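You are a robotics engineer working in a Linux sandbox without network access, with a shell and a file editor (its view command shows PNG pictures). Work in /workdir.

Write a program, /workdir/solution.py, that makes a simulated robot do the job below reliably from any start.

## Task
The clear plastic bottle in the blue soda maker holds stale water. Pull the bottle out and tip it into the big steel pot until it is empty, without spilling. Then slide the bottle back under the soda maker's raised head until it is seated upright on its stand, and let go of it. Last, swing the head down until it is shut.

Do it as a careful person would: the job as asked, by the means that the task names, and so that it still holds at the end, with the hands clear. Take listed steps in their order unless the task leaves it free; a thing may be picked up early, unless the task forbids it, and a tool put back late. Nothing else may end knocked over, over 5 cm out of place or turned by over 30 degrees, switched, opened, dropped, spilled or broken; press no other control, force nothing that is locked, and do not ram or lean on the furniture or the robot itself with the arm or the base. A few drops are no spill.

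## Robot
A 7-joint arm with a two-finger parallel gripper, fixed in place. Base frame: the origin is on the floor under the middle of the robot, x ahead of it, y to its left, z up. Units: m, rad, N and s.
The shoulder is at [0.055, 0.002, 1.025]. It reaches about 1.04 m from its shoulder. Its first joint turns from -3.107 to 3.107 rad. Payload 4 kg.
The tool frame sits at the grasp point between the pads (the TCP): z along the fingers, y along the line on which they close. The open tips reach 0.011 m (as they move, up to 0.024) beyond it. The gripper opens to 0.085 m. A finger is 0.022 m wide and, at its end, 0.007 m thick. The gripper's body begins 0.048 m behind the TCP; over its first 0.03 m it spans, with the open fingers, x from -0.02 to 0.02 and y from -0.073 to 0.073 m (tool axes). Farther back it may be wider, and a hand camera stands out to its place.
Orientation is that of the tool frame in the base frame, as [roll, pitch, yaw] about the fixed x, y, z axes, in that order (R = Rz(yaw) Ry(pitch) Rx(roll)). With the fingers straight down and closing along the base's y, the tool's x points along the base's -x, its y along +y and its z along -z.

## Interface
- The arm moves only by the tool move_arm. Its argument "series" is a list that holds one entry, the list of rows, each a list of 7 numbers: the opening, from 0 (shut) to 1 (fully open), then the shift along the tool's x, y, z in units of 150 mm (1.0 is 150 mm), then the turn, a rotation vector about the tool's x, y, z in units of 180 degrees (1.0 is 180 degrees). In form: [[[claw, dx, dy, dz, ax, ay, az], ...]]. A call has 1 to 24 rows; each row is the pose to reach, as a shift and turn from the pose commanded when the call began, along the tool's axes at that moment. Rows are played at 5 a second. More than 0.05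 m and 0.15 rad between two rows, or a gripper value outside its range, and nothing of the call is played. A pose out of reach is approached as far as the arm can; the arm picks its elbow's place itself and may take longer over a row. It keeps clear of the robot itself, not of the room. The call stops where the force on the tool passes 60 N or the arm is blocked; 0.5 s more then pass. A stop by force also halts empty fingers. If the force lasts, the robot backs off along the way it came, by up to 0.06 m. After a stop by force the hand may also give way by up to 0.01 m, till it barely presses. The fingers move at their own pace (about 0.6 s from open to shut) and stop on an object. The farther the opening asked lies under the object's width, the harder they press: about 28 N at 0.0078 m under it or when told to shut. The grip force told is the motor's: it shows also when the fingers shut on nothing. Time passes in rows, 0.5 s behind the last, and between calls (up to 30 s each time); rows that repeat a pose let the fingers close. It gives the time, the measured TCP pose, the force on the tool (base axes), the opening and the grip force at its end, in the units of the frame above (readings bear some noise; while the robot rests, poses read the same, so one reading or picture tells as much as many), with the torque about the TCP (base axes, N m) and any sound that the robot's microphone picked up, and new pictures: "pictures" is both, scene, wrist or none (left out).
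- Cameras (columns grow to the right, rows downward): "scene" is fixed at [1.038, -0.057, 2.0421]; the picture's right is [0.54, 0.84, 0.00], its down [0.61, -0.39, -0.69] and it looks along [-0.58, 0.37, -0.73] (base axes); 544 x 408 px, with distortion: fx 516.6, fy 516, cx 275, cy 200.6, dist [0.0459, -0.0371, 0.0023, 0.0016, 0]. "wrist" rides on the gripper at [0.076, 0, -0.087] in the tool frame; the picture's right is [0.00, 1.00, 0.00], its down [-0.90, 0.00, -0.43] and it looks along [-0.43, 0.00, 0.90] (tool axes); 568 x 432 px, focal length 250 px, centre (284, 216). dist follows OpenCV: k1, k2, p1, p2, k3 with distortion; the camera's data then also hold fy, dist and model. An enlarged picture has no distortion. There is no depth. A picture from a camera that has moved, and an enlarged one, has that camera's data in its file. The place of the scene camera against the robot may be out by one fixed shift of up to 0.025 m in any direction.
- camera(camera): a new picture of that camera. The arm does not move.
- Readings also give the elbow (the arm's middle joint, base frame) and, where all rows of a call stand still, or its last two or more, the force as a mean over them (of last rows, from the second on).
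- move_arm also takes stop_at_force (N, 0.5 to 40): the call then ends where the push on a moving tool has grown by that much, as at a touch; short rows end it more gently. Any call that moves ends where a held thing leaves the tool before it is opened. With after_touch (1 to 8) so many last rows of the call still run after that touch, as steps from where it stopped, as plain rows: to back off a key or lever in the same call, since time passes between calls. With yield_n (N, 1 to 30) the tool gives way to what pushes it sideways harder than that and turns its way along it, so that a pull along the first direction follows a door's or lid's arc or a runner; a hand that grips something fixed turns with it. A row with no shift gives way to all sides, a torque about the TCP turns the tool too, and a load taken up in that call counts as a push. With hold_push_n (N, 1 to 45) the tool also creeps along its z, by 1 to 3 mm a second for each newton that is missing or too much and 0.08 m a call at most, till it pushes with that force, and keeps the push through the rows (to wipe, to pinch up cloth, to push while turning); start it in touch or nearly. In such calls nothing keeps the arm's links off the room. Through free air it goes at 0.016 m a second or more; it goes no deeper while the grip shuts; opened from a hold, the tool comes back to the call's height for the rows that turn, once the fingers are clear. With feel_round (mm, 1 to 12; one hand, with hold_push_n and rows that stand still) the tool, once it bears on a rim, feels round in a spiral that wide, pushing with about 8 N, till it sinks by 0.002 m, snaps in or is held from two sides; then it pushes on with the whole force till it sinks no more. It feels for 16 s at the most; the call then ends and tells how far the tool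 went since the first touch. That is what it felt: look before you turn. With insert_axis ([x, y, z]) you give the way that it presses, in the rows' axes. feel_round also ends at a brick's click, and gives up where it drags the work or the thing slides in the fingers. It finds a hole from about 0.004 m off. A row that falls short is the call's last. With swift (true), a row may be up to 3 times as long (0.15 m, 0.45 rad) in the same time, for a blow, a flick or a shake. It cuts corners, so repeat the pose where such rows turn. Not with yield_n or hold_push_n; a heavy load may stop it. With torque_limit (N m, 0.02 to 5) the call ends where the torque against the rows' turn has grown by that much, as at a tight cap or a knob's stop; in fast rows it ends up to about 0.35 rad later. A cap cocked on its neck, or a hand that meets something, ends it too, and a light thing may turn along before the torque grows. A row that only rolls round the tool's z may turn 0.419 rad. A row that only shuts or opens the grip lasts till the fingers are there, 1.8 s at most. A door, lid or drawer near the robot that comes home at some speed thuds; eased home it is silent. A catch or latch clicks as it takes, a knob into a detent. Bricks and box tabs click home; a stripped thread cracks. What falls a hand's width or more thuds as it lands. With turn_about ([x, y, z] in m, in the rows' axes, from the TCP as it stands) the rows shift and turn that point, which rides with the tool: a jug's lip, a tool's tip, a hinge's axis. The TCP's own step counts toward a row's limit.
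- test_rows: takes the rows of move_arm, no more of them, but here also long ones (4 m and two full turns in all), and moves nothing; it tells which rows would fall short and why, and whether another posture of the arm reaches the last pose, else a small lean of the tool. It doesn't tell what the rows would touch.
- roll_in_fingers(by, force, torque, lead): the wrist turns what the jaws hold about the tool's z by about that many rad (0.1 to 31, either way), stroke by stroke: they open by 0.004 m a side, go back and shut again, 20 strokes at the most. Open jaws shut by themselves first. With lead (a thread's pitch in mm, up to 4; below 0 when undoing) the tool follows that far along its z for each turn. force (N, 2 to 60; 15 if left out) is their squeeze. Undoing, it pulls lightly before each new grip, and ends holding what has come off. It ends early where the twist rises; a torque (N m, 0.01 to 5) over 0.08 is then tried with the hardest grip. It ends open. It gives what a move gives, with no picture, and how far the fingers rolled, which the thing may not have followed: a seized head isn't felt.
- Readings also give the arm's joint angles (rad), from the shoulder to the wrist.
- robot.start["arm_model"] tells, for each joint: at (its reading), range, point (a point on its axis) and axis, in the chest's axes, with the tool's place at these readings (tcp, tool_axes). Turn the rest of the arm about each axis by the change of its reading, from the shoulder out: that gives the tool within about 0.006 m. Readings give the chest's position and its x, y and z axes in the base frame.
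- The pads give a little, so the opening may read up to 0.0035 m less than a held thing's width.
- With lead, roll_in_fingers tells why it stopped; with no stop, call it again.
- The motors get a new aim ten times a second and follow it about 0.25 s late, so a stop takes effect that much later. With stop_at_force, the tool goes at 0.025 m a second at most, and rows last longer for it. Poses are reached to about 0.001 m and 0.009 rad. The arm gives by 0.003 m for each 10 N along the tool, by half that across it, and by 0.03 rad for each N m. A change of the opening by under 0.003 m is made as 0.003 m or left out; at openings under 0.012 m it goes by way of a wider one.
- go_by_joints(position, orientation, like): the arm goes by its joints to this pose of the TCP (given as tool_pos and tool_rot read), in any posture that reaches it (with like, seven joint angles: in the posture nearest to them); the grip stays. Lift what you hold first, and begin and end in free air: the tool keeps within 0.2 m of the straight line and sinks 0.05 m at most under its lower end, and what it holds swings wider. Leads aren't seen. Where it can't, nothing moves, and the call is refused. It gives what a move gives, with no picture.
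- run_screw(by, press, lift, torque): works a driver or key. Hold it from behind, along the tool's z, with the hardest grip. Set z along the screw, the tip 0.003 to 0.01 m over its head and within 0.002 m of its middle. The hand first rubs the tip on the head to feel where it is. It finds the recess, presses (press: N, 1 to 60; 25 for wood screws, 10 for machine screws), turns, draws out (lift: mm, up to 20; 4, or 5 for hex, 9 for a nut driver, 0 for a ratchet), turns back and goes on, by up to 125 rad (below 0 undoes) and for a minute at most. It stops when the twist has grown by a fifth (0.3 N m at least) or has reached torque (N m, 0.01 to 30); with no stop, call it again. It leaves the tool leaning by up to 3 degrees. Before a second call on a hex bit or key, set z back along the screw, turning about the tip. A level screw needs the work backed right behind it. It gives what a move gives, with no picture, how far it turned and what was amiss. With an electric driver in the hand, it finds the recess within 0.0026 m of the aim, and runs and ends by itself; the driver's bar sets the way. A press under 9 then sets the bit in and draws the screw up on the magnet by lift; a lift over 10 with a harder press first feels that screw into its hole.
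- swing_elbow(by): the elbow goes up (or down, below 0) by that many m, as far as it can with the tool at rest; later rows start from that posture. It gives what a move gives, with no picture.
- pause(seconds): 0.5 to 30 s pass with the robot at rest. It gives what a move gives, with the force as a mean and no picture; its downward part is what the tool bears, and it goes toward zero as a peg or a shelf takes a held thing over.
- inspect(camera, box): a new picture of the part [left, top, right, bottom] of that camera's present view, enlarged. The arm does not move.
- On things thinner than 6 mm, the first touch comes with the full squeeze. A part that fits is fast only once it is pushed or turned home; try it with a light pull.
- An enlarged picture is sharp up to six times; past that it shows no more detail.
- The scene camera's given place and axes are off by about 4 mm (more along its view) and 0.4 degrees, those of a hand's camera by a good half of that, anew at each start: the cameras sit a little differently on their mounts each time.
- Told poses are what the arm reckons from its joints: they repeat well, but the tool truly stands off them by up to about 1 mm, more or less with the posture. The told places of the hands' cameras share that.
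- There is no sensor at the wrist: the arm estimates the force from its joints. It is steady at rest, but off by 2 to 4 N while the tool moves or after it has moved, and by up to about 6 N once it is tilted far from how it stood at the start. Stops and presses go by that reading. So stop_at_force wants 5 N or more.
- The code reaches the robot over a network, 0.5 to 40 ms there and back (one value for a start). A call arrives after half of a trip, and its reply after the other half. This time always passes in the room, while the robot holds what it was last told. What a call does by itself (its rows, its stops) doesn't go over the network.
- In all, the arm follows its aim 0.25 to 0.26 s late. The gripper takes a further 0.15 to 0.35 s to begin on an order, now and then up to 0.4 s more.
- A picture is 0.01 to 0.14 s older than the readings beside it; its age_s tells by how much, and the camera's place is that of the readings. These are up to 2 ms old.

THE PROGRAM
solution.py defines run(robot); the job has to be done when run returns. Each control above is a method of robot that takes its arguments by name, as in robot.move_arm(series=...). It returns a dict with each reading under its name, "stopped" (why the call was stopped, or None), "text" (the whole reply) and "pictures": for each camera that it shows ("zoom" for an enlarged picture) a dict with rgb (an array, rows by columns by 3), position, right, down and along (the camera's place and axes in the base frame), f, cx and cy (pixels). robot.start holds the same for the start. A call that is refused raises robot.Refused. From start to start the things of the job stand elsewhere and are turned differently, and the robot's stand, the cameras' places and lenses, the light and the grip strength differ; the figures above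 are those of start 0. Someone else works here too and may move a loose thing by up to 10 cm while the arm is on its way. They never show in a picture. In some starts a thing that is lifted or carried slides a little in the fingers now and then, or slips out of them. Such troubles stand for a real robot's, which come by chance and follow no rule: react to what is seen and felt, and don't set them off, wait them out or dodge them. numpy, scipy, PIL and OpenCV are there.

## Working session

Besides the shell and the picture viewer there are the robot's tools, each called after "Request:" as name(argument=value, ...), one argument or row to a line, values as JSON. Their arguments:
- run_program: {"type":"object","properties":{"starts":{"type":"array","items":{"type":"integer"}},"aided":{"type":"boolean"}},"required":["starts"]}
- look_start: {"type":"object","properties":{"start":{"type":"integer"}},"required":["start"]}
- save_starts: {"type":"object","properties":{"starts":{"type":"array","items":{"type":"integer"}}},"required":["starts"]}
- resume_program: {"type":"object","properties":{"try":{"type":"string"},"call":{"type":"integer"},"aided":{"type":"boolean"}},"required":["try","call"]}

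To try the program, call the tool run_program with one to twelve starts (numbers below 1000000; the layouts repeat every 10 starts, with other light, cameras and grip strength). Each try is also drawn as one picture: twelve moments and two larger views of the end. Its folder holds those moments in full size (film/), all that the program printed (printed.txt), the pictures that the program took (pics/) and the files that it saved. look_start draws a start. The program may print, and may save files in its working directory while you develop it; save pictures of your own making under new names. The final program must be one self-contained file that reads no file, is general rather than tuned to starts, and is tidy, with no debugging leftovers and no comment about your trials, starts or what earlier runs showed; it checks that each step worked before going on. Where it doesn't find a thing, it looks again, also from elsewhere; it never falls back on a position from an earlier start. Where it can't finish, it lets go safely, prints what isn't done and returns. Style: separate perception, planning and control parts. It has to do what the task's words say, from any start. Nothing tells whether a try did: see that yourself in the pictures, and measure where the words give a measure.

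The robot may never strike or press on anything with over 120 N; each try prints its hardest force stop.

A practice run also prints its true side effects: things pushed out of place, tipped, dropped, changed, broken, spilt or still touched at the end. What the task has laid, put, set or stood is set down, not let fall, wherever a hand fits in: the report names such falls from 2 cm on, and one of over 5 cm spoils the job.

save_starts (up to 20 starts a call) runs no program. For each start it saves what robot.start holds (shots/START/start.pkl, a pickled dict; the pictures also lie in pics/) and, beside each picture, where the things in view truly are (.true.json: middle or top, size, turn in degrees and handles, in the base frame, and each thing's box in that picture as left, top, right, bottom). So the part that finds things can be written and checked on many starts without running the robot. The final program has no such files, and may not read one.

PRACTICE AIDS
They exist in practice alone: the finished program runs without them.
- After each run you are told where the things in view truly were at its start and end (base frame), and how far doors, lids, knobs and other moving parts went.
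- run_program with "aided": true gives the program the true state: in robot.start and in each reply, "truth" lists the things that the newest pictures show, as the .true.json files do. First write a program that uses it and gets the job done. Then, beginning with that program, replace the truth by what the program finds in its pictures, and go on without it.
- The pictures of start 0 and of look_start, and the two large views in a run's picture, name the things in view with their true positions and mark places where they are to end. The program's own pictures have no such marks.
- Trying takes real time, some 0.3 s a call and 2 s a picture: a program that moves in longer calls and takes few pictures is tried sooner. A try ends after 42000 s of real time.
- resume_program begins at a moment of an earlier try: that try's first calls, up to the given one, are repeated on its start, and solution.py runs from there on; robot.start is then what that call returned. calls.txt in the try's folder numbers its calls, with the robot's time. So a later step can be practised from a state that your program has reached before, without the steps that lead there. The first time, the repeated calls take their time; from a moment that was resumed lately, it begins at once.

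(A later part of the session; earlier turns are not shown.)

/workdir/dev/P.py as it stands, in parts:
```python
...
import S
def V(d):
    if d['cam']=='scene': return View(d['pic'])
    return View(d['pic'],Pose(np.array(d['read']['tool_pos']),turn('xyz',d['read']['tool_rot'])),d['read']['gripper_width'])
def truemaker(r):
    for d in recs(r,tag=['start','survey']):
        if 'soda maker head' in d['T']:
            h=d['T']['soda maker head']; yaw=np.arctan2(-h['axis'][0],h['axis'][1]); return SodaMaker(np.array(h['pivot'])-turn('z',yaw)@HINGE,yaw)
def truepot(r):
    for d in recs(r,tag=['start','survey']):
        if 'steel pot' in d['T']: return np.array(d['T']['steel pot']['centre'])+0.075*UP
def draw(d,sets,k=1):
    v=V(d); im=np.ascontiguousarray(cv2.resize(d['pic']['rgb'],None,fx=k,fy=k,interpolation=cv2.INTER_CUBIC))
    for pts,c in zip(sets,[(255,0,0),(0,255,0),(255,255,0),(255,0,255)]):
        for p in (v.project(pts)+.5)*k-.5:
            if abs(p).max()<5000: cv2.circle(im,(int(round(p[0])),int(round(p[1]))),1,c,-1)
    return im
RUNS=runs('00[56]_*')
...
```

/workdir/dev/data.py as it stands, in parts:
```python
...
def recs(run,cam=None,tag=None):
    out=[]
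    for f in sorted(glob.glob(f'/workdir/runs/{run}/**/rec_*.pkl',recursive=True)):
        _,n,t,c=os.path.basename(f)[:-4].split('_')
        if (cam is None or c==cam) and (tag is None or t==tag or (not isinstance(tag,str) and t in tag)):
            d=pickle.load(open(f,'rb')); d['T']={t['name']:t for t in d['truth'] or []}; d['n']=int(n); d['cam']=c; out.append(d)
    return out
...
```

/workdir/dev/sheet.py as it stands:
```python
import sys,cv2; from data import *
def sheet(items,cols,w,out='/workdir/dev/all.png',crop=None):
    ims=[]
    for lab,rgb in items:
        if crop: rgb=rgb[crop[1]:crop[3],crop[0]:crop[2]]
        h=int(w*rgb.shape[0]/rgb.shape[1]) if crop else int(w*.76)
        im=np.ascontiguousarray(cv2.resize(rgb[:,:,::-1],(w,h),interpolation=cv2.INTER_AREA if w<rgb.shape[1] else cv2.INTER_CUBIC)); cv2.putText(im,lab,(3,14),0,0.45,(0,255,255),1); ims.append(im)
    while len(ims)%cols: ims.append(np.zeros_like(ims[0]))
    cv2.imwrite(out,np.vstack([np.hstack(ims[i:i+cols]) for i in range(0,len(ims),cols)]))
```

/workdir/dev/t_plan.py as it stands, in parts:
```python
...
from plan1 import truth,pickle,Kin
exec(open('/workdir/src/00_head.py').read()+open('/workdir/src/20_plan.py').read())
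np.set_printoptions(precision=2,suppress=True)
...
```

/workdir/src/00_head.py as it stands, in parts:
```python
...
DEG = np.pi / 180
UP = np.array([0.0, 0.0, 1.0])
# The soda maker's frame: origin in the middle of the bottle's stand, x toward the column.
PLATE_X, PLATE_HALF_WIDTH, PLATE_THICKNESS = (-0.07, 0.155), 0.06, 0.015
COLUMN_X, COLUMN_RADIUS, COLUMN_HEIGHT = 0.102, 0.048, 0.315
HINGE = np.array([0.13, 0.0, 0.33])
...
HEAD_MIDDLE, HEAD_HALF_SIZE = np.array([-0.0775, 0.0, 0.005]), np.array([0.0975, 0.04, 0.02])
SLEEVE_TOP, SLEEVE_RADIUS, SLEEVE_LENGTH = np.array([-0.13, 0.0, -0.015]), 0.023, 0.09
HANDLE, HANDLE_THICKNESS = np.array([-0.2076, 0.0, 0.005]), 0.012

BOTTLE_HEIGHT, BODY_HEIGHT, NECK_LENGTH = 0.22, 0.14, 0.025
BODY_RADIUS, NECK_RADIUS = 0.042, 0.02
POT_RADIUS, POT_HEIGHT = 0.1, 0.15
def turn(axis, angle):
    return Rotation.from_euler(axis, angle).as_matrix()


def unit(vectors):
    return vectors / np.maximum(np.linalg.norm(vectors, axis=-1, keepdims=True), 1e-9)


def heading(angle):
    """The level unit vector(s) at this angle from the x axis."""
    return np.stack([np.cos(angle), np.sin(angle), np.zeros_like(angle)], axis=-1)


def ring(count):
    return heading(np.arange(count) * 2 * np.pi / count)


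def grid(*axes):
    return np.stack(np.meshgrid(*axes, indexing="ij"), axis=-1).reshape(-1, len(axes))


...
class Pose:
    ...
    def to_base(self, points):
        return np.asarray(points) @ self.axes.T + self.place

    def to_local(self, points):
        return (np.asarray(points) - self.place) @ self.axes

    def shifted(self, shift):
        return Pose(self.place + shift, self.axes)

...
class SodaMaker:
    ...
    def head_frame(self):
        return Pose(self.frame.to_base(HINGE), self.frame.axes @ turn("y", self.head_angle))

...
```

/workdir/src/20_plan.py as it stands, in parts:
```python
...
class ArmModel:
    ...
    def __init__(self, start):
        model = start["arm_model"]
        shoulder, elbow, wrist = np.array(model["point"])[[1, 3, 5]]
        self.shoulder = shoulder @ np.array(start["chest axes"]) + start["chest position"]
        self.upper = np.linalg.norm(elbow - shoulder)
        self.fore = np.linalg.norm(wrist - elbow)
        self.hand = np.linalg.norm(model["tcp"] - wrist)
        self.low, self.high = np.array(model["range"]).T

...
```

View /workdir/dev/all.png

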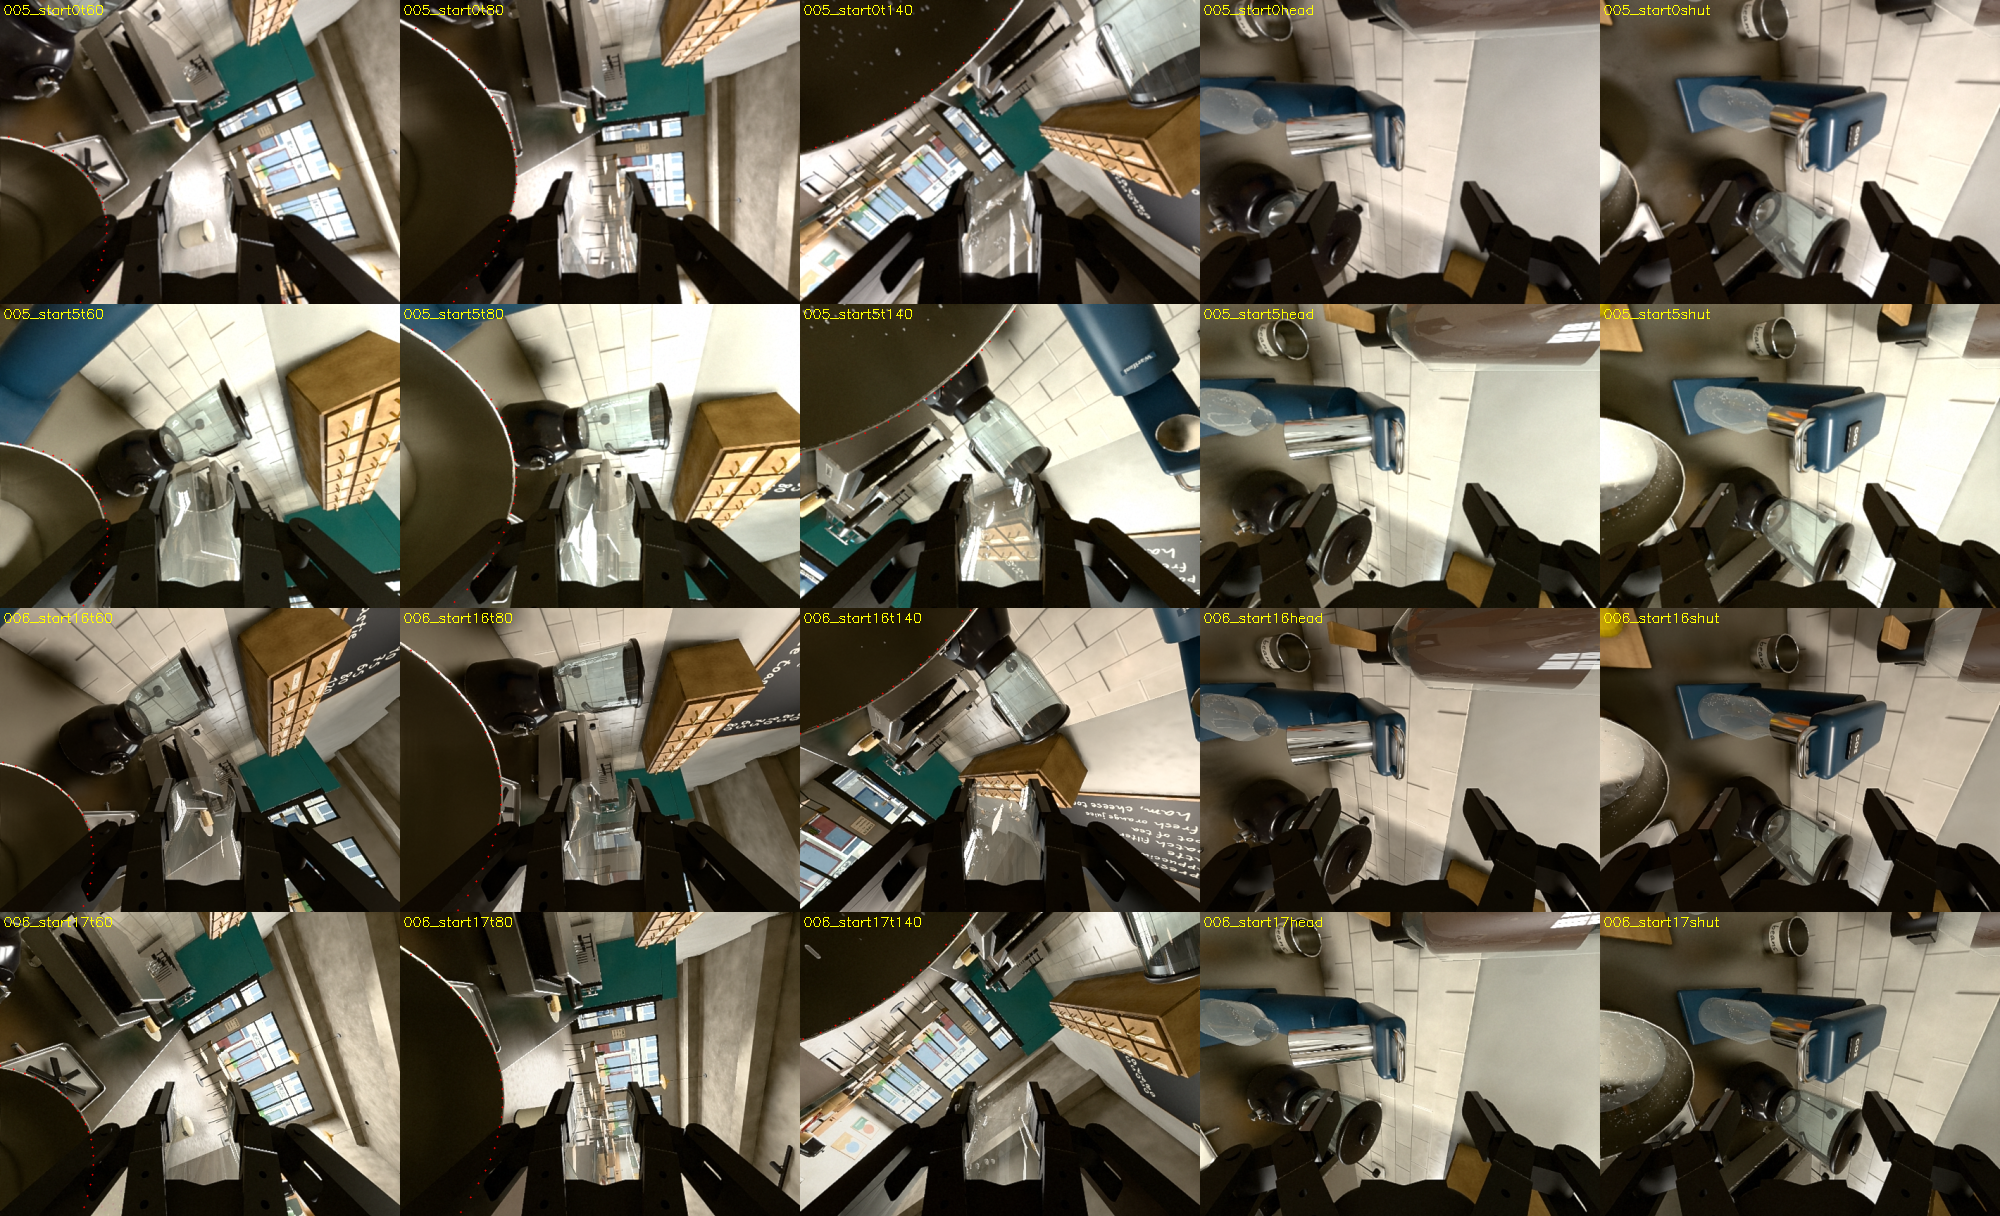

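```bash
cd /workdir; cat > src/10_see.py <<'EOF'
# ======================================================================================
# Perception: the outlines of the known shapes are laid over the edges in the pictures
# ======================================================================================

@dataclass(frozen=True)
class Cue:
    """What marks an outline: a rise toward its inside (symmetry 1), or any edge (symmetry 2)."""
    image: str
    faint: float
    symmetry: int


BLUE_INSIDE = Cue("blueness", 7.0, 1)
LIGHT_INSIDE = Cue("lightness", 0.025, 1)
ANY_EDGE = Cue("lightness", 0.02, 2)


class View:
    """A picture and its camera; `visible` masks out what the hand hides."""

    def __init__(self, picture, camera):
        rgb = cv2.GaussianBlur(picture["rgb"].astype(np.float32), (0, 0), 0.8)
        colours = rgb[::4, ::4].reshape(-1, 3) + 1
        lit = colours[colours[:, 1] >= np.percentile(colours[:, 1], 70)]
        red, green, blue = cv2.split(rgb / np.median(lit / lit[:, 1:2], axis=0))
        self.lightness = np.log((red + green + blue) / 3 + 25)
        self.blueness = blue - red
        self.is_blue = (blue > 1.4 * red + 8) & (blue > 1.1 * green)
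        self.visible = np.ones(red.shape, bool)
        self.camera, self.focal = camera, picture["f"]
        self.centre = np.array([picture["cx"], picture["cy"]]) - 0.5
        self._edges = {}

    def project(self, points):
        local = self.camera.to_local(points)
        return self.centre + self.focal * local[..., :2] / np.maximum(local[..., 2:], 1e-2)

    def rays(self, pixels):
        return unit(np.insert((pixels - self.centre) / self.focal, 2, 1, axis=-1) @ self.camera.axes.T)

    def mask_hand(self, tool, width):
        eye = tool.to_local(self.camera.place)
        rays = self.rays(np.dstack(np.indices(self.visible.shape)[::-1])) @ tool.axes
        crossing = eye + rays * eye[0] / np.maximum(-rays[..., :1], 1e-6)
        aside, ahead = np.abs(crossing[..., 1]) - width / 2, crossing[..., 2]
        self.visible = ahead > np.select([aside < -0.006, aside < 0.018], [-0.03, 0.03], -0.005)

    def edges(self, cue, blur):
        """At each pixel the direction of the cue's edge, fading where it is faint, and the visibility."""
        if (cue, blur) not in self._edges:
            down, right = np.gradient(getattr(self, cue.image))
            field = ((right + 1j * down) / np.sqrt(right**2 + down**2 + cue.faint**2)) ** cue.symmetry
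            layers = np.dstack([field.real, field.imag, np.ones_like(right)]) * self.visible[..., None]
            self._edges[cue, blur] = cv2.GaussianBlur(layers, (0, 0), blur)
        return self._edges[cue, blur]


def camera_of(picture):
    return Pose(np.array(picture["position"]), np.column_stack([picture[name] for name in ("right", "down", "along")]))


def lathe(*profile):
    """Corners of an upright round solid, from (height, radius) pairs."""
    return np.vstack([height * UP + radius * ring(32) for height, radius in profile])


PLATE = grid(PLATE_X, (-PLATE_HALF_WIDTH, PLATE_HALF_WIDTH), (-PLATE_THICKNESS, 0))
COLUMN = lathe((0, COLUMN_RADIUS), (COLUMN_HEIGHT, COLUMN_RADIUS)) + [COLUMN_X, 0, 0]
HEAD = HEAD_MIDDLE + (HEAD_HALF_SIZE - 0.003) * grid(*[(-1, 1)] * 3)
BODY = lathe((0, BODY_RADIUS), (BODY_HEIGHT, BODY_RADIUS), (BOTTLE_HEIGHT - NECK_LENGTH, NECK_RADIUS))
NECK = lathe((BOTTLE_HEIGHT - NECK_LENGTH, NECK_RADIUS), (BOTTLE_HEIGHT, NECK_RADIUS))
FINGER_EDGES = [grid([0.0098], (0.0446 * side, 0.0498 * side), (-0.0257, 0.009)) for side in (-1, 1)]


def spread_round(corners, pixels, count=120):
    """Points spread evenly round a closed polygon in the picture, and their tangents."""
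    lengths = np.minimum(np.linalg.norm(np.roll(pixels, -1, axis=0) - pixels, axis=1), 600)
    marks = np.interp((np.arange(count) + 0.5) / count * lengths.sum(),
                      np.cumsum([0, *lengths]), np.arange(len(corners) + 1))
    index = marks.astype(int) % len(corners)
    sides = (np.roll(corners, -1, axis=0) - corners)[index]
    return np.stack([corners[index] + (marks - index)[:, None] * sides, unit(sides)])


def solid_outline(view, solids, screens=()):
    """Points and tangents on the joint outline of convex solids, where no screen is in front."""
    hulls = [solid[cv2.convexHull(view.project(solid).astype(np.float32), returnPoints=False)[:, 0]]
             for solid in (*solids, *screens)]
    polygons = [view.project(hull) for hull in hulls]
    pieces = []
    for hull, polygon in zip(hulls[:len(solids)], polygons):
        piece = spread_round(hull, polygon)
        for other in polygons:
            if other is not polygon:
                sides = unit(np.roll(other, -1, axis=0) - other)
                offsets = view.project(piece[0])[:, None] - other
                depth = (sides[:, 0] * offsets[..., 1] - sides[:, 1] * offsets[..., 0]).min(axis=1)
                piece = piece[:, depth < -1]
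        pieces.append(piece)
    return np.concatenate(pieces, axis=1)


def rim_outline(frame, radius):
    spokes = ring(120) @ frame.axes.T
    return np.stack([frame.place + radius * spokes, np.cross(frame.axes[:, 2], spokes)])


def support(view, cue, outline, shifts, step):
    """For each shift of the outline, how much of it lies on edges, and how much is in sight."""
    points, tangents = outline
    along = unit(view.project(points + 1e-4 * tangents) - view.project(points))
    inward = (1j * (along[:, 0] + 1j * along[:, 1])) ** cue.symmetry
    pixel_step = step * view.focal / np.linalg.norm(points - view.camera.place, axis=1).mean()
    edges = view.edges(cue, 2.0 ** np.round(np.log2(max(0.5, 0.35 * pixel_step))))
    found = cv2.remap(edges, view.project(points + shifts[:, None]).astype(np.float32), None, cv2.INTER_LINEAR)
    return np.stack([found[..., 0] @ inward.real + found[..., 1] @ inward.imag, found[..., 2].sum(axis=1)])


@dataclass(frozen=True)
class Fit:
    place: np.ndarray
    angle: float
    score: float


def fit_outline(trace, cue, views, place, reach, step, angle=0.0, angle_reach=0.0, angle_step=1.0):
    """The place and angle within reach at which `trace(view, place, angle)` fits best, coarse to fine."""
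    def steps(span, size):
        return np.linspace(-span, span, 2 * int(np.ceil(span / size - 1e-6)) + 1)

    while True:
        shifts, angles = grid(*[steps(span, step) for span in reach]), angle + steps(angle_reach, angle_step)
        sums = np.zeros((2, len(angles), len(shifts)))
        for (index, trial), view in itertools.product(enumerate(angles), views):
            outline = trace(view, place, trial)
            if outline.size:
                sums[:, index] += support(view, cue, outline, shifts, step)
        scores = sums[0] / (sums[1] + 12)
        best = np.unravel_index(scores.argmax(), scores.shape)
        angle, place = float(angles[best[0]]), place + shifts[best[1]]
        if step < 0.0006:
            return Fit(place, angle, float(scores[best]))
        reach, angle_reach = np.minimum(reach, 1.5 * step), min(angle_reach, angle_step)
        step, angle_step = step / 2, angle_step / 2


def find_camera_shift(tool_views):
    """How far the wrist camera sits off its told place, from the light edges of the open fingers."""
    fit = fit_outline(lambda view, place, _: solid_outline(view, [edge + place for edge in FINGER_EDGES]),
                      LIGHT_INSIDE, tool_views, np.zeros(3), (0.008, 0.007, 0.011), 0.001)
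    return note("fingers", fit, -fit.place if fit.score > 0.55 else np.zeros(3))


def ray_to_blue(view):
    """The ray through the middle of the largest blue patch, or None."""
    patches = cv2.morphologyEx(view.is_blue.astype(np.uint8), cv2.MORPH_OPEN, np.ones((3, 3)))
    count, _, sizes, middles = cv2.connectedComponentsWithStats(cv2.dilate(patches, np.ones((7, 7))))
    areas = sizes[1:, cv2.CC_STAT_AREA]
    return view.rays(middles[1 + areas.argmax()]) if count > 1 and areas.max() > 300 else None


def fit_maker(views, guess, reach, step, yaw_reach):
    def trace(view, seat, yaw):
        frame = SodaMaker(seat, yaw).frame
        return solid_outline(view, [frame.to_base(PLATE), frame.to_base(COLUMN)], [BODY + seat])

    fit = fit_outline(trace, BLUE_INSIDE, views, guess.seat, [reach] * 3, step, guess.yaw, yaw_reach, 12 * step)
    return note("maker", fit, SodaMaker(fit.place, fit.angle) if fit.score > 0.3 else None)


def find_maker(view):
    """The soda maker, to a few centimetres, from one picture: its column's width tells its distance."""
    ray = ray_to_blue(view)
    if ray is None:
        return None
    thickness = cv2.distanceTransform(cv2.morphologyEx(view.is_blue.astype(np.uint8), cv2.MORPH_CLOSE,
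                                                       np.ones((15, 15))), cv2.DIST_L2, 5)
    return None


def find_pot(views, near, reach):
    """The middle of the pot's rim, level with `near` and within reach of it, or None."""
    fit = fit_outline(lambda view, place, _: rim_outline(Pose(place, np.eye(3)), POT_RADIUS - 0.001),
                      ANY_EDGE, views, near, (reach, reach, 0), 0.004)
    return note("pot", fit, fit.place if fit.score > 0.42 else None)


def find_bottle(views, near, reach, height_reach=0.0):
    """The foot of the standing bottle, within reach of `near`, or None."""
    fit = fit_outline(lambda view, foot, _: solid_outline(view, [BODY + foot, NECK + foot]),
                      LIGHT_INSIDE, views, near, (reach, reach, height_reach), 0.004)
    return note("bottle", fit, fit.place if fit.score > 0.5 else None)


def find_mouth(tool_views):
    """The middle of the held bottle's mouth in the tool frame, or None."""
    def trace(view, place, pivot):
        return rim_outline(Pose(place, turn("y", np.pi / 2 + pivot)), NECK_RADIUS - 0.0005)

    fit = fit_outline(trace, ANY_EDGE, tool_views, np.zeros(3), (0.02, 0.001, 0.02), 0.001, 0.0, 24 * DEG, 3 * DEG)
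    return note("mouth", fit, fit if fit.score > 0.25 else None)


def find_head_angle(views, maker):
    def trace(view, seat, angle):
        return solid_outline(view, [SodaMaker(seat, maker.yaw, angle).head_frame.to_base(HEAD)],
                             [maker.frame.to_base(COLUMN)])

    fit = fit_outline(trace, BLUE_INSIDE, views, maker.seat, (0, 0, 0), 0.004, 25 * DEG, 32 * DEG, 2 * DEG)
    return note("head", fit, fit.angle if fit.score > 0.2 else None)


def note(name, fit, result):
    NOTES.append((name, fit))
    return result
NOTES = []

EOF
python - <<'EOF'
s=open('/workdir/dev/P.py').read()
a=s.index('def V(d)'); b=s.index('def truemaker')
s=s[:a]+'''def tool(d): return Pose(np.array(d['read']['tool_pos']),turn('xyz',d['read']['tool_rot']))
def TV(d,sh=np.zeros(3)):
    c=camera_of(d['pic']); t=tool(d); return View(d['pic'],Pose(t.to_local(c.place)+sh,t.axes.T@c.axes))
def V(d,sh=np.zeros(3)):
    c=camera_of(d['pic'])
    if d['cam']=='scene': return View(d['pic'],c)
    t=tool(d); v=View(d['pic'],c.shifted(t.axes@sh)); v.mask_hand(t,d['read']['gripper_width']); return v
def shift(r): return find_camera_shift([TV(d) for d in recs(r,'wrist',['start','survey'])[:2]])
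def last(): return NOTES[-1][1]
'''+s[b:]
s=s.replace("def draw(d,sets,k=1):\n    v=V(d);","def draw(d,sets,k=1,sh=np.zeros(3)):\n    v=V(d,sh);")
open('/workdir/dev/P.py','w').write(s)
EOF
cd dev; cat > t_all.py <<'EOF'
from P import *
E=[]
for r in RUNS:
    m=truemaker(r); t=time.time(); sh=shift(r); e=[last().score*100]; R={d['tag']:d for d in recs(r,'wrist')}; D={k:V(d,sh) for k,d in R.items()}; pot=truepot(r)
    L=lambda p,q:[*((p-q)@m.frame.axes*1e3),last().score*100]
    fit_maker([D['survey'],D['front']],SodaMaker(m.seat+.02,m.yaw+.1),.04,.008,.25); e+=L(last().place,m.seat)+[(last().angle-m.yaw)/DEG]
    fit_maker([D[k] for k in('survey','front','side','ready')],SodaMaker(m.seat+.005,m.yaw+.03),.012,.004,.1); e+=L(last().place,m.seat)+[(last().angle-m.yaw)/DEG]
    find_bottle([D['side'],D['ready']],m.seat+.005,.03,.008); e+=L(last().place,m.seat)
    b=np.array(R['side2']['T']['soda bottle']['centre'])-.11*UP
    find_bottle([D['side2'],D['ready2']],m.seat,.03,.008); e+=L(last().place,b)
    for k in('head','shut'): find_head_angle([D[k]],m); e+=[last().angle/DEG,last().score*100]
    E.append(e); print('%-12s'%r[4:],' '.join('%5.1f'%x for x in e),'%.1f'%(time.time()-t))
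for f in(np.mean,np.std): print(' '*12,' '.join('%5.1f'%x for x in f(E,0)))
EOF
python t_all.py
```

```text
start0        78.0   0.4   0.4   7.5  64.8  -0.1   2.5  -0.4   0.5  60.6   0.2  -0.0   0.4   2.5  74.3   0.1  -0.0   3.0  74.0  51.3  15.6   0.7  50.2 1.4
start1        83.0   1.5  -1.0  -6.5  67.0  -0.4   0.5  -1.0  -1.0  62.8  -0.2   0.2  -1.5  -0.5  74.3  -2.0   0.0   1.0  78.2  41.5  25.8   0.0  46.6 1.3
start2        85.8   0.5  -0.5   3.0  68.4  -0.1   1.0  -0.5   0.0  63.2  -0.2  -0.5  -0.8   0.0  74.1  -1.0  -0.8   1.5  77.9  50.5  20.8  -0.2  45.5 1.3
start3        84.5   3.0   0.0   4.0  68.0  -0.1   2.5   0.0   0.5  63.4  -0.2   1.5  -0.8   0.0  77.3   2.0  -2.0   0.0  77.6  50.5  22.3  -0.2  41.2 1.4
start4        74.8  -1.8  -0.4   2.5  67.7  -0.8  -1.1  -0.4  -2.5  63.6  -0.9  -1.8  -1.1  -1.0  79.6  -2.9  -1.2   0.0  78.4  45.5  17.9   0.0  42.4 1.4
start5        83.8   0.5   1.5  -1.5  72.7  -0.1   0.5   1.5  -1.0  65.9   0.2  -1.2   1.8   0.0  82.6  -1.8   1.3   0.5  83.8  41.5  20.4  -1.0  35.1 1.3
start6        88.9   0.5   2.0   5.0  71.4  -0.4   2.0   1.5   0.5  63.6  -0.5   0.0   0.3   0.5  78.6   0.0   0.0   0.5  78.7  50.5  23.3   0.0  41.0 1.3
start7        79.2   1.4   0.7   3.0  64.2  -0.4   2.1   0.0  -1.0  61.8  -0.2  -0.5   0.9   1.5  78.4  -2.7   2.5   3.5  79.9  50.5  21.9  -0.2  41.4 1.2
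start8        92.4   1.1  -0.4  -2.5  62.4  -0.4   1.1  -0.4  -1.0  57.3  -0.5   0.5  -0.9  -0.5  76.4  -0.2  -0.4   1.0  77.8  45.5  18.3  -0.2  39.6 1.3
start19       90.1   1.8   0.4   1.0  67.7  -0.4   1.4  -0.7  -2.0  61.7   0.2  -0.7  -0.7  -0.5  72.5  -0.6  -0.7   0.0  72.3  50.5  24.3  -0.5  37.4 1.2
start2        85.7   0.5   0.0   2.5  68.6  -0.1   1.0  -0.5   0.0  63.2  -0.2  -0.5  -0.8   0.0  73.3  -0.5  -0.5   0.5  73.3  50.5  23.2  -0.2  46.5 1.3
start10       80.1   2.1  -0.7 -12.5  61.8  -0.8  -1.1  -1.1  -4.0  56.3  -1.2  -4.6  -2.1   0.0  69.3  -4.7  -1.2  -0.5  71.2  45.2  19.1  -1.0  30.6 1.2
start11       83.7   0.5   0.0   4.0  66.3   0.3   1.0   0.5  -3.0  60.8  -0.2   0.0   0.3  -1.0  74.7   0.0   0.0  -1.0  75.6  50.5  17.7  -0.0  43.4 1.3
start12       83.8   0.5   2.0   2.0  71.6  -0.1   1.5   2.0  -0.5  65.8  -0.5  -0.8   1.3   0.5  74.8   0.3   0.5   0.5  73.8  50.5  23.7  -0.2  38.7 1.3
start13       83.5   4.0   0.5   5.0  66.9  -0.4   2.5   0.0  10.0  59.6  -0.2   1.0  -0.8   0.0  80.2   1.5  -1.5   0.0  78.8  50.8  23.6  -0.0  42.2 1.4
start14       73.9  -0.4  -0.4   3.5  66.0  -0.4   1.8  -0.4  -2.5  62.9  -0.2   0.0   0.4  -0.5  76.9   0.3  -0.2  -1.5  77.3  50.8  18.4   0.2  49.0 1.2
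start15       78.0   1.0   0.0   4.0  66.9  -0.4   1.5   0.5  -1.0  61.5  -0.5  -1.0   0.3  -0.5  81.5   1.0  -1.0  -0.5  80.1  51.0  21.4   0.2  50.2 1.3
start16       87.5   2.0  -0.5  -1.5  67.9  -0.4   1.5   0.0  -1.5  60.9  -0.7  -1.0   0.8   0.5  78.0  -0.5   0.0   0.5  78.6  51.3  16.1   0.7  44.2 1.2
start17       78.8  -0.4  -1.8  -1.5  63.8  -0.8   2.8  -2.1 -14.5  58.9  -0.2  -0.2  -0.2  -1.5  78.2  -0.8   0.2  -1.0  79.3  40.8  17.1   0.2  41.1 1.3
start18       93.4  -0.4  -0.4  -3.5  67.0  -0.1  -0.7  -0.0  -3.0  61.7  -0.2  -3.2   1.1  -0.5  77.6  -3.1   0.0   0.5  85.5  50.5  21.0  -0.5  47.3 1.3
              83.4   0.9   0.1   0.9  67.1  -0.3   1.2  -0.1  -1.3  61.8  -0.3  -0.6  -0.1  -0.0  76.6  -0.8  -0.3   0.4  77.6  48.5  20.6  -0.1  42.7
               5.3   1.2   0.9   4.5   2.8   0.3   1.1   0.9   4.1   2.4   0.3   1.3   1.0   0.9   3.2   1.6   1.0   1.2   3.5   3.6   2.9   0.4   4.9
```

```bash
cd /workdir/dev; python -c "
from P import *
it=[]
SL=lathe((0,SLEEVE_RADIUS),(-SLEEVE_LENGTH,SLEEVE_RADIUS))+SLEEVE_TOP
for r in ['005_start5']:
    sh=shift(r)
    for d in recs(r,'wrist',['front','side','head','shut']):
        m=replace(truemaker(r),head_angle=0 if d['tag']=='shut' else 49.8*DEG); v=V(d,sh)
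        it.append((r+d['tag'],draw(d,[solid_outline(v,[m.head_frame.to_base(x)])[0] for x in (HEAD,SL)]+[m.head_frame.to_base(HANDLE+grid([0],np.linspace(-.03,.03,20),[0]))],3,sh)))
sheet(it,2,900,crop=(200,0,1300,800))
"
```

```text
(no output)
```

View /workdir/dev/all.png

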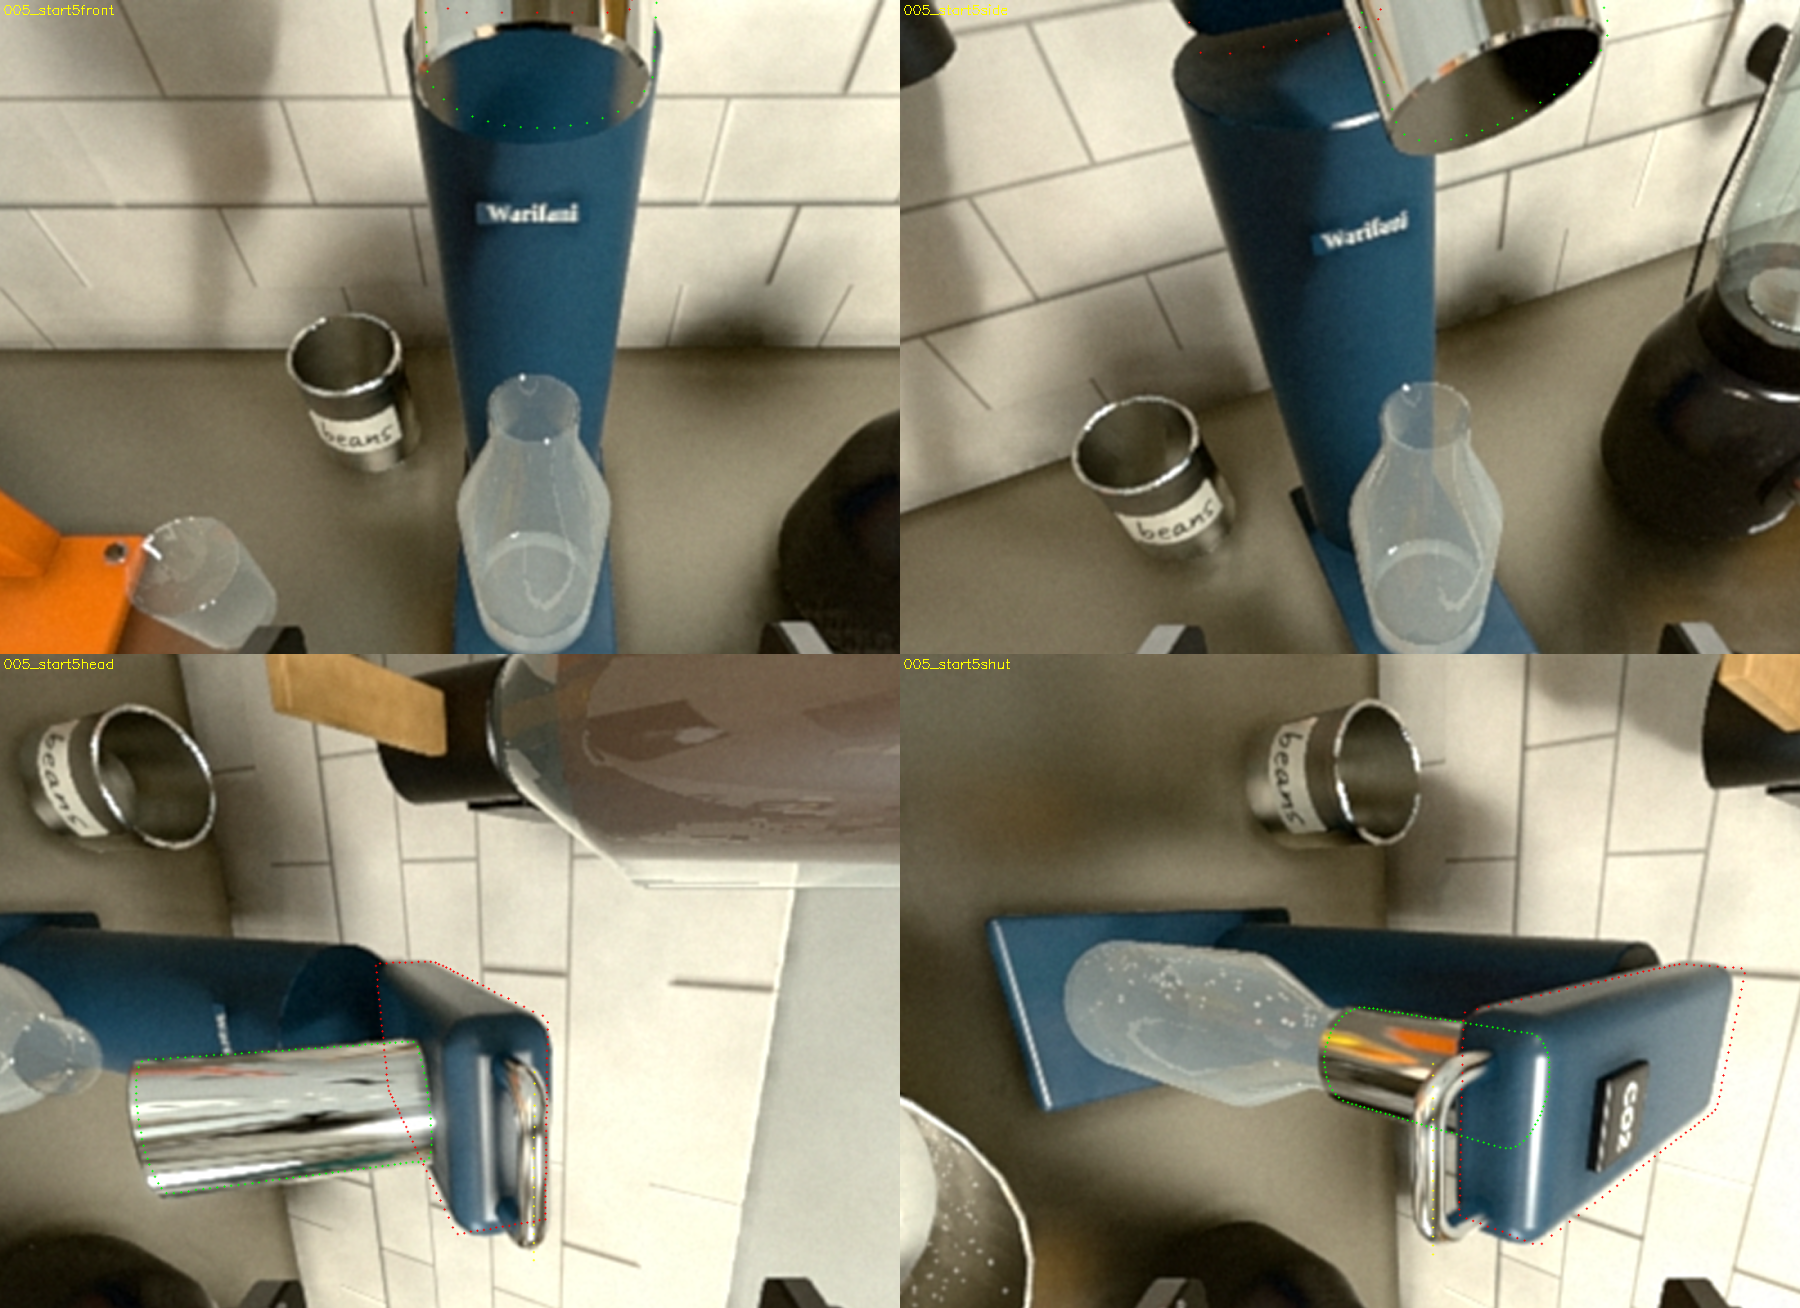

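```bash
cd /workdir; python - <<'EOF'
s=open('src/00_head.py').read()
s=s.replace("0.023, 0.09\n","0.023, 0.093\n").replace("(-0.07, 0.155), 0.06, 0.015","(-0.069, 0.152), 0.059, 0.015").replace("0.102, 0.048, 0.315","0.1035, 0.048, 0.315")
open('src/00_head.py','w').write(s)
s=open('src/10_see.py').read()
s=s.replace("BODY = lathe(","SLEEVE = lathe((0, SLEEVE_RADIUS), (-SLEEVE_LENGTH, SLEEVE_RADIUS)) + SLEEVE_TOP\nBODY = lathe(")
a=s.index("def find_head_angle"); b=s.index("def note(")
s=s[:a]+'''def find_head_angle(views, maker):
    def trace(view, seat, angle):
        frame = SodaMaker(seat, maker.yaw, angle).head_frame
        return solid_outline(view, [frame.to_base(HEAD), frame.to_base(SLEEVE)])

    fit = fit_outline(trace, ANY_EDGE, views, maker.seat, (0.002, 0.002, 0), 0.002, 25 * DEG, 32 * DEG, DEG)
    return note("head", fit, fit.angle if fit.score > 0.3 else None)


'''+s[b:]
a=s.index("def fit_maker"); b=s.index("def find_pot(")
s=s[:a]+'''def guess_blue_place(views, height):
    """Where the lines of sight to the blue patches meet, or pass this height; None without any."""
    pull = 0.01 * np.outer(UP, UP) + 1e-6 * np.eye(3)
    weights, weighted = pull, pull @ (height * UP)
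    for view in views:
        ray = ray_to_blue(view)
        if ray is not None:
            across = np.eye(3) - np.outer(ray, ray)
            weights, weighted = weights + across, weighted + across @ view.camera.place
    return None if weights is pull else np.linalg.solve(weights, weighted)


def find_maker(views, guess, reach, height_reach, yaw_reach):
    def trace(view, seat, yaw):
        frame = SodaMaker(seat, yaw).frame
        return solid_outline(view, [frame.to_base(PLATE), frame.to_base(COLUMN)], [BODY + seat])

    step = min(reach / 3, 0.015)
    fit = fit_outline(trace, BLUE_INSIDE, views, guess.seat, (reach, reach, height_reach), step,
                      guess.yaw, yaw_reach, 15 * step)
    return note("maker", fit, SodaMaker(fit.place, fit.angle) if fit.score > 0.3 else None)


'''+s[b:]
open('src/10_see.py','w').write(s)
EOF
cd dev; cat > t_all.py <<'EOF'
from P import *
E=[]
for r in RUNS:
    m=truemaker(r); sh=shift(r); e=[]; R={d['tag']:d for d in recs(r,'wrist')}; D={k:V(d,sh) for k,d in R.items()}; pot=truepot(r)
    t=time.time()
    L=lambda p,q:[*((p-q)@m.frame.axes*1e3),last().score*100]
    sc=V(recs(r,'scene','start')[0]); br=lambda p:np.arctan2(p[1],p[0]-.055)
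    g=guess_blue_place([sc],1.125); e+=[(br(g)-br(m.seat))/DEG]
    g=guess_blue_place([sc,D['survey']],1.125); g=g-.07*heading(br(g))-.2*UP; e+=L(g,m.seat)[:3]
    k=find_maker([sc,D['survey']],SodaMaker(g,br(g)),.1,.1,50*DEG); e+=L(last().place,m.seat)+[(last().angle-m.yaw)/DEG]
    k=find_maker([D['survey'],D['front']],SodaMaker(last().place,last().angle),.04,.04,15*DEG); e+=L(last().place,m.seat)+[(last().angle-m.yaw)/DEG]
    find_bottle([D['survey'],D['front']],k.seat,.03,.025); e+=L(last().place,m.seat)
    for k in('head','shut'): find_head_angle([D[k]],m); e+=[last().angle/DEG,last().score*100]
    E.append(e); print('%-8s'%r[4:],' '.join('%5.1f'%x for x in e),'%.1f'%(time.time()-t))
for f in(np.mean,np.std): print(' '*8,' '.join('%5.1f'%x for x in f(E,0)))
EOF
python t_all.py
```

```text
start0     3.6   9.1  42.6 -44.4  -1.4  -0.3   2.7  53.6  -0.4  -1.4   0.3   9.4  66.8  -0.1  -1.4   0.3   3.7  90.5  50.0  61.4   0.0  68.8 1.0
start1    -0.3 -33.3 -25.6  23.0   1.8   2.0 -12.4  50.3  -0.2  -3.6  -1.3  11.4  68.8  -0.2  -3.1  -0.8   2.7  90.8  50.5  60.2   0.0  56.4 1.0
start2    -0.4  16.2 -13.1 -33.5   5.7   3.1  -4.0  47.2  -0.5  -1.0  -0.7   4.3  69.9   0.2   0.0  -0.2   0.8  93.6  50.2  65.2   0.0  61.4 0.9
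start3    -1.8   0.9 -18.9 -17.9   1.3  -3.7  25.2  49.0   1.2   0.5  -0.3   7.2  69.5   0.1   1.0   0.2   0.6  92.6  49.8  62.0  -1.2  59.2 1.0
start4     1.1 -10.0  15.8 -21.9  -6.4   3.5  14.2  45.8  -2.4  -4.0  -0.0   7.1  69.6  -1.0  -0.9  -0.7  -1.6  91.4  49.8  60.3   0.0  55.5 0.9
start5    -2.6 -11.7 -37.7  -4.6   3.0   2.8 -11.6  57.0   0.1  -1.5   1.1  -1.2  74.2   0.1  -3.0   1.6   1.8  93.9  49.8  63.3  -2.0  53.8 0.9
start6   -13.1  17.9 -15.8 -34.8  -0.6   1.5  13.7  67.4  -0.1  -1.0   1.9   7.4  73.0  -0.5  -0.5   1.4   2.4  92.3  50.5  60.6   0.3  57.1 0.9
start7     1.6  -5.4  25.5 -33.5  -7.0   6.3  27.9  43.0  -1.5  -0.3   0.7   4.1  66.2  -0.5  -0.6   0.4   1.0  91.3  50.2  61.7  -1.5  54.9 0.9
start8    -2.8  17.2 -31.3   2.1   9.4  -1.3  31.6  52.2   1.3  -2.3  -1.3   6.6  65.6  -0.1  -2.7  -1.0   2.5  92.6  49.5  62.2  -1.5  57.1 0.9
start19    0.8 -26.5  19.7  -4.3  -3.6  -0.5  10.2  51.6   0.0  -1.0   0.4   6.0  69.5  -0.3  -2.0   0.7   2.4  92.4  49.5  60.8   0.3  53.0 0.9
start2    -0.4  16.1 -13.1 -32.7   5.6   3.1  -2.7  47.2  -0.5  -0.7  -0.2   4.4  70.0   0.2  -0.2  -0.2   1.3  93.1  50.2  63.5  -0.2  61.6 0.8
start10    1.6  -6.0  20.8   2.5  -2.4   3.6   0.1  45.7  -1.5   0.8  -0.8 -12.0  61.7  -0.8   0.8  -1.5  -4.3  90.0  49.3  61.6  -3.5  51.5 0.9
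start11   -2.2  -1.4 -29.1  -6.1  -3.7  -2.9  15.2  53.3   0.7  -1.2   0.0   4.4  67.8   0.3   0.3   0.5  -0.2  92.2  50.0  63.0  -1.5  60.4 0.9
start12    6.9 -21.1  -8.2  77.9 -11.0   0.7  27.0  57.6   0.9  -1.4   2.3   5.8  73.3  -0.2   0.8   1.8  -0.8  92.4  50.0  62.6  -1.5  56.1 0.9
start13   -8.8  22.5 -18.7 -52.3   2.6   0.1   5.1  64.9   0.1   2.2   0.1   7.2  68.5  -0.3   2.2   0.1   1.1  92.0  49.8  63.0  -0.2  58.2 0.9
start14    0.6  -0.1  11.8 -32.6   3.2  -2.1  -4.5  51.0   0.2  -1.5  -0.4   5.1  67.7  -0.5  -0.1  -0.4  -0.5  91.3  49.8  63.0  -2.0  58.7 0.9
start15   -2.2   2.6 -34.1 -17.9   3.7   0.3  -2.2  51.2   0.3  -0.8  -0.5   5.7  69.1  -0.1   1.2   0.5  -0.4  91.3  50.0  58.4  -0.2  65.6 1.0
start16   -3.6 -14.7 -21.8  -4.1 -14.3  -1.9  35.5  63.4   0.8  -0.9  -0.2   4.3  69.6  -0.7  -0.9  -0.2   1.2  91.8  50.3  63.2  -0.2  60.1 0.9
start17   -3.9  22.4  23.0 -56.8   0.9  -1.2  -3.4  64.5  -1.0  -2.1  -1.2   1.6  65.6  -1.0  -1.0  -1.6  -1.5  89.8  49.8  60.2  -0.2  59.3 0.9
start18   -4.2  20.7 -35.0  -9.5  15.1   1.1  -4.6  58.9   0.9  -2.9  -0.9   2.9  69.2   0.1  -2.5   0.1  -0.2  92.6  50.2  63.7  -1.2  61.0 0.9
          -1.5   0.8  -7.2 -15.1   0.1   0.7   8.1  53.7  -0.1  -1.2  -0.1   4.6  68.8  -0.3  -0.6   0.1   0.6  91.9  50.0  62.0  -0.8  58.5
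           4.2  16.5  23.8  29.0   6.6   2.5  14.5   6.9   1.0   1.4   1.0   4.6   2.8   0.4   1.5   0.9   1.8   1.1   0.3   1.6   1.0   4.0
```

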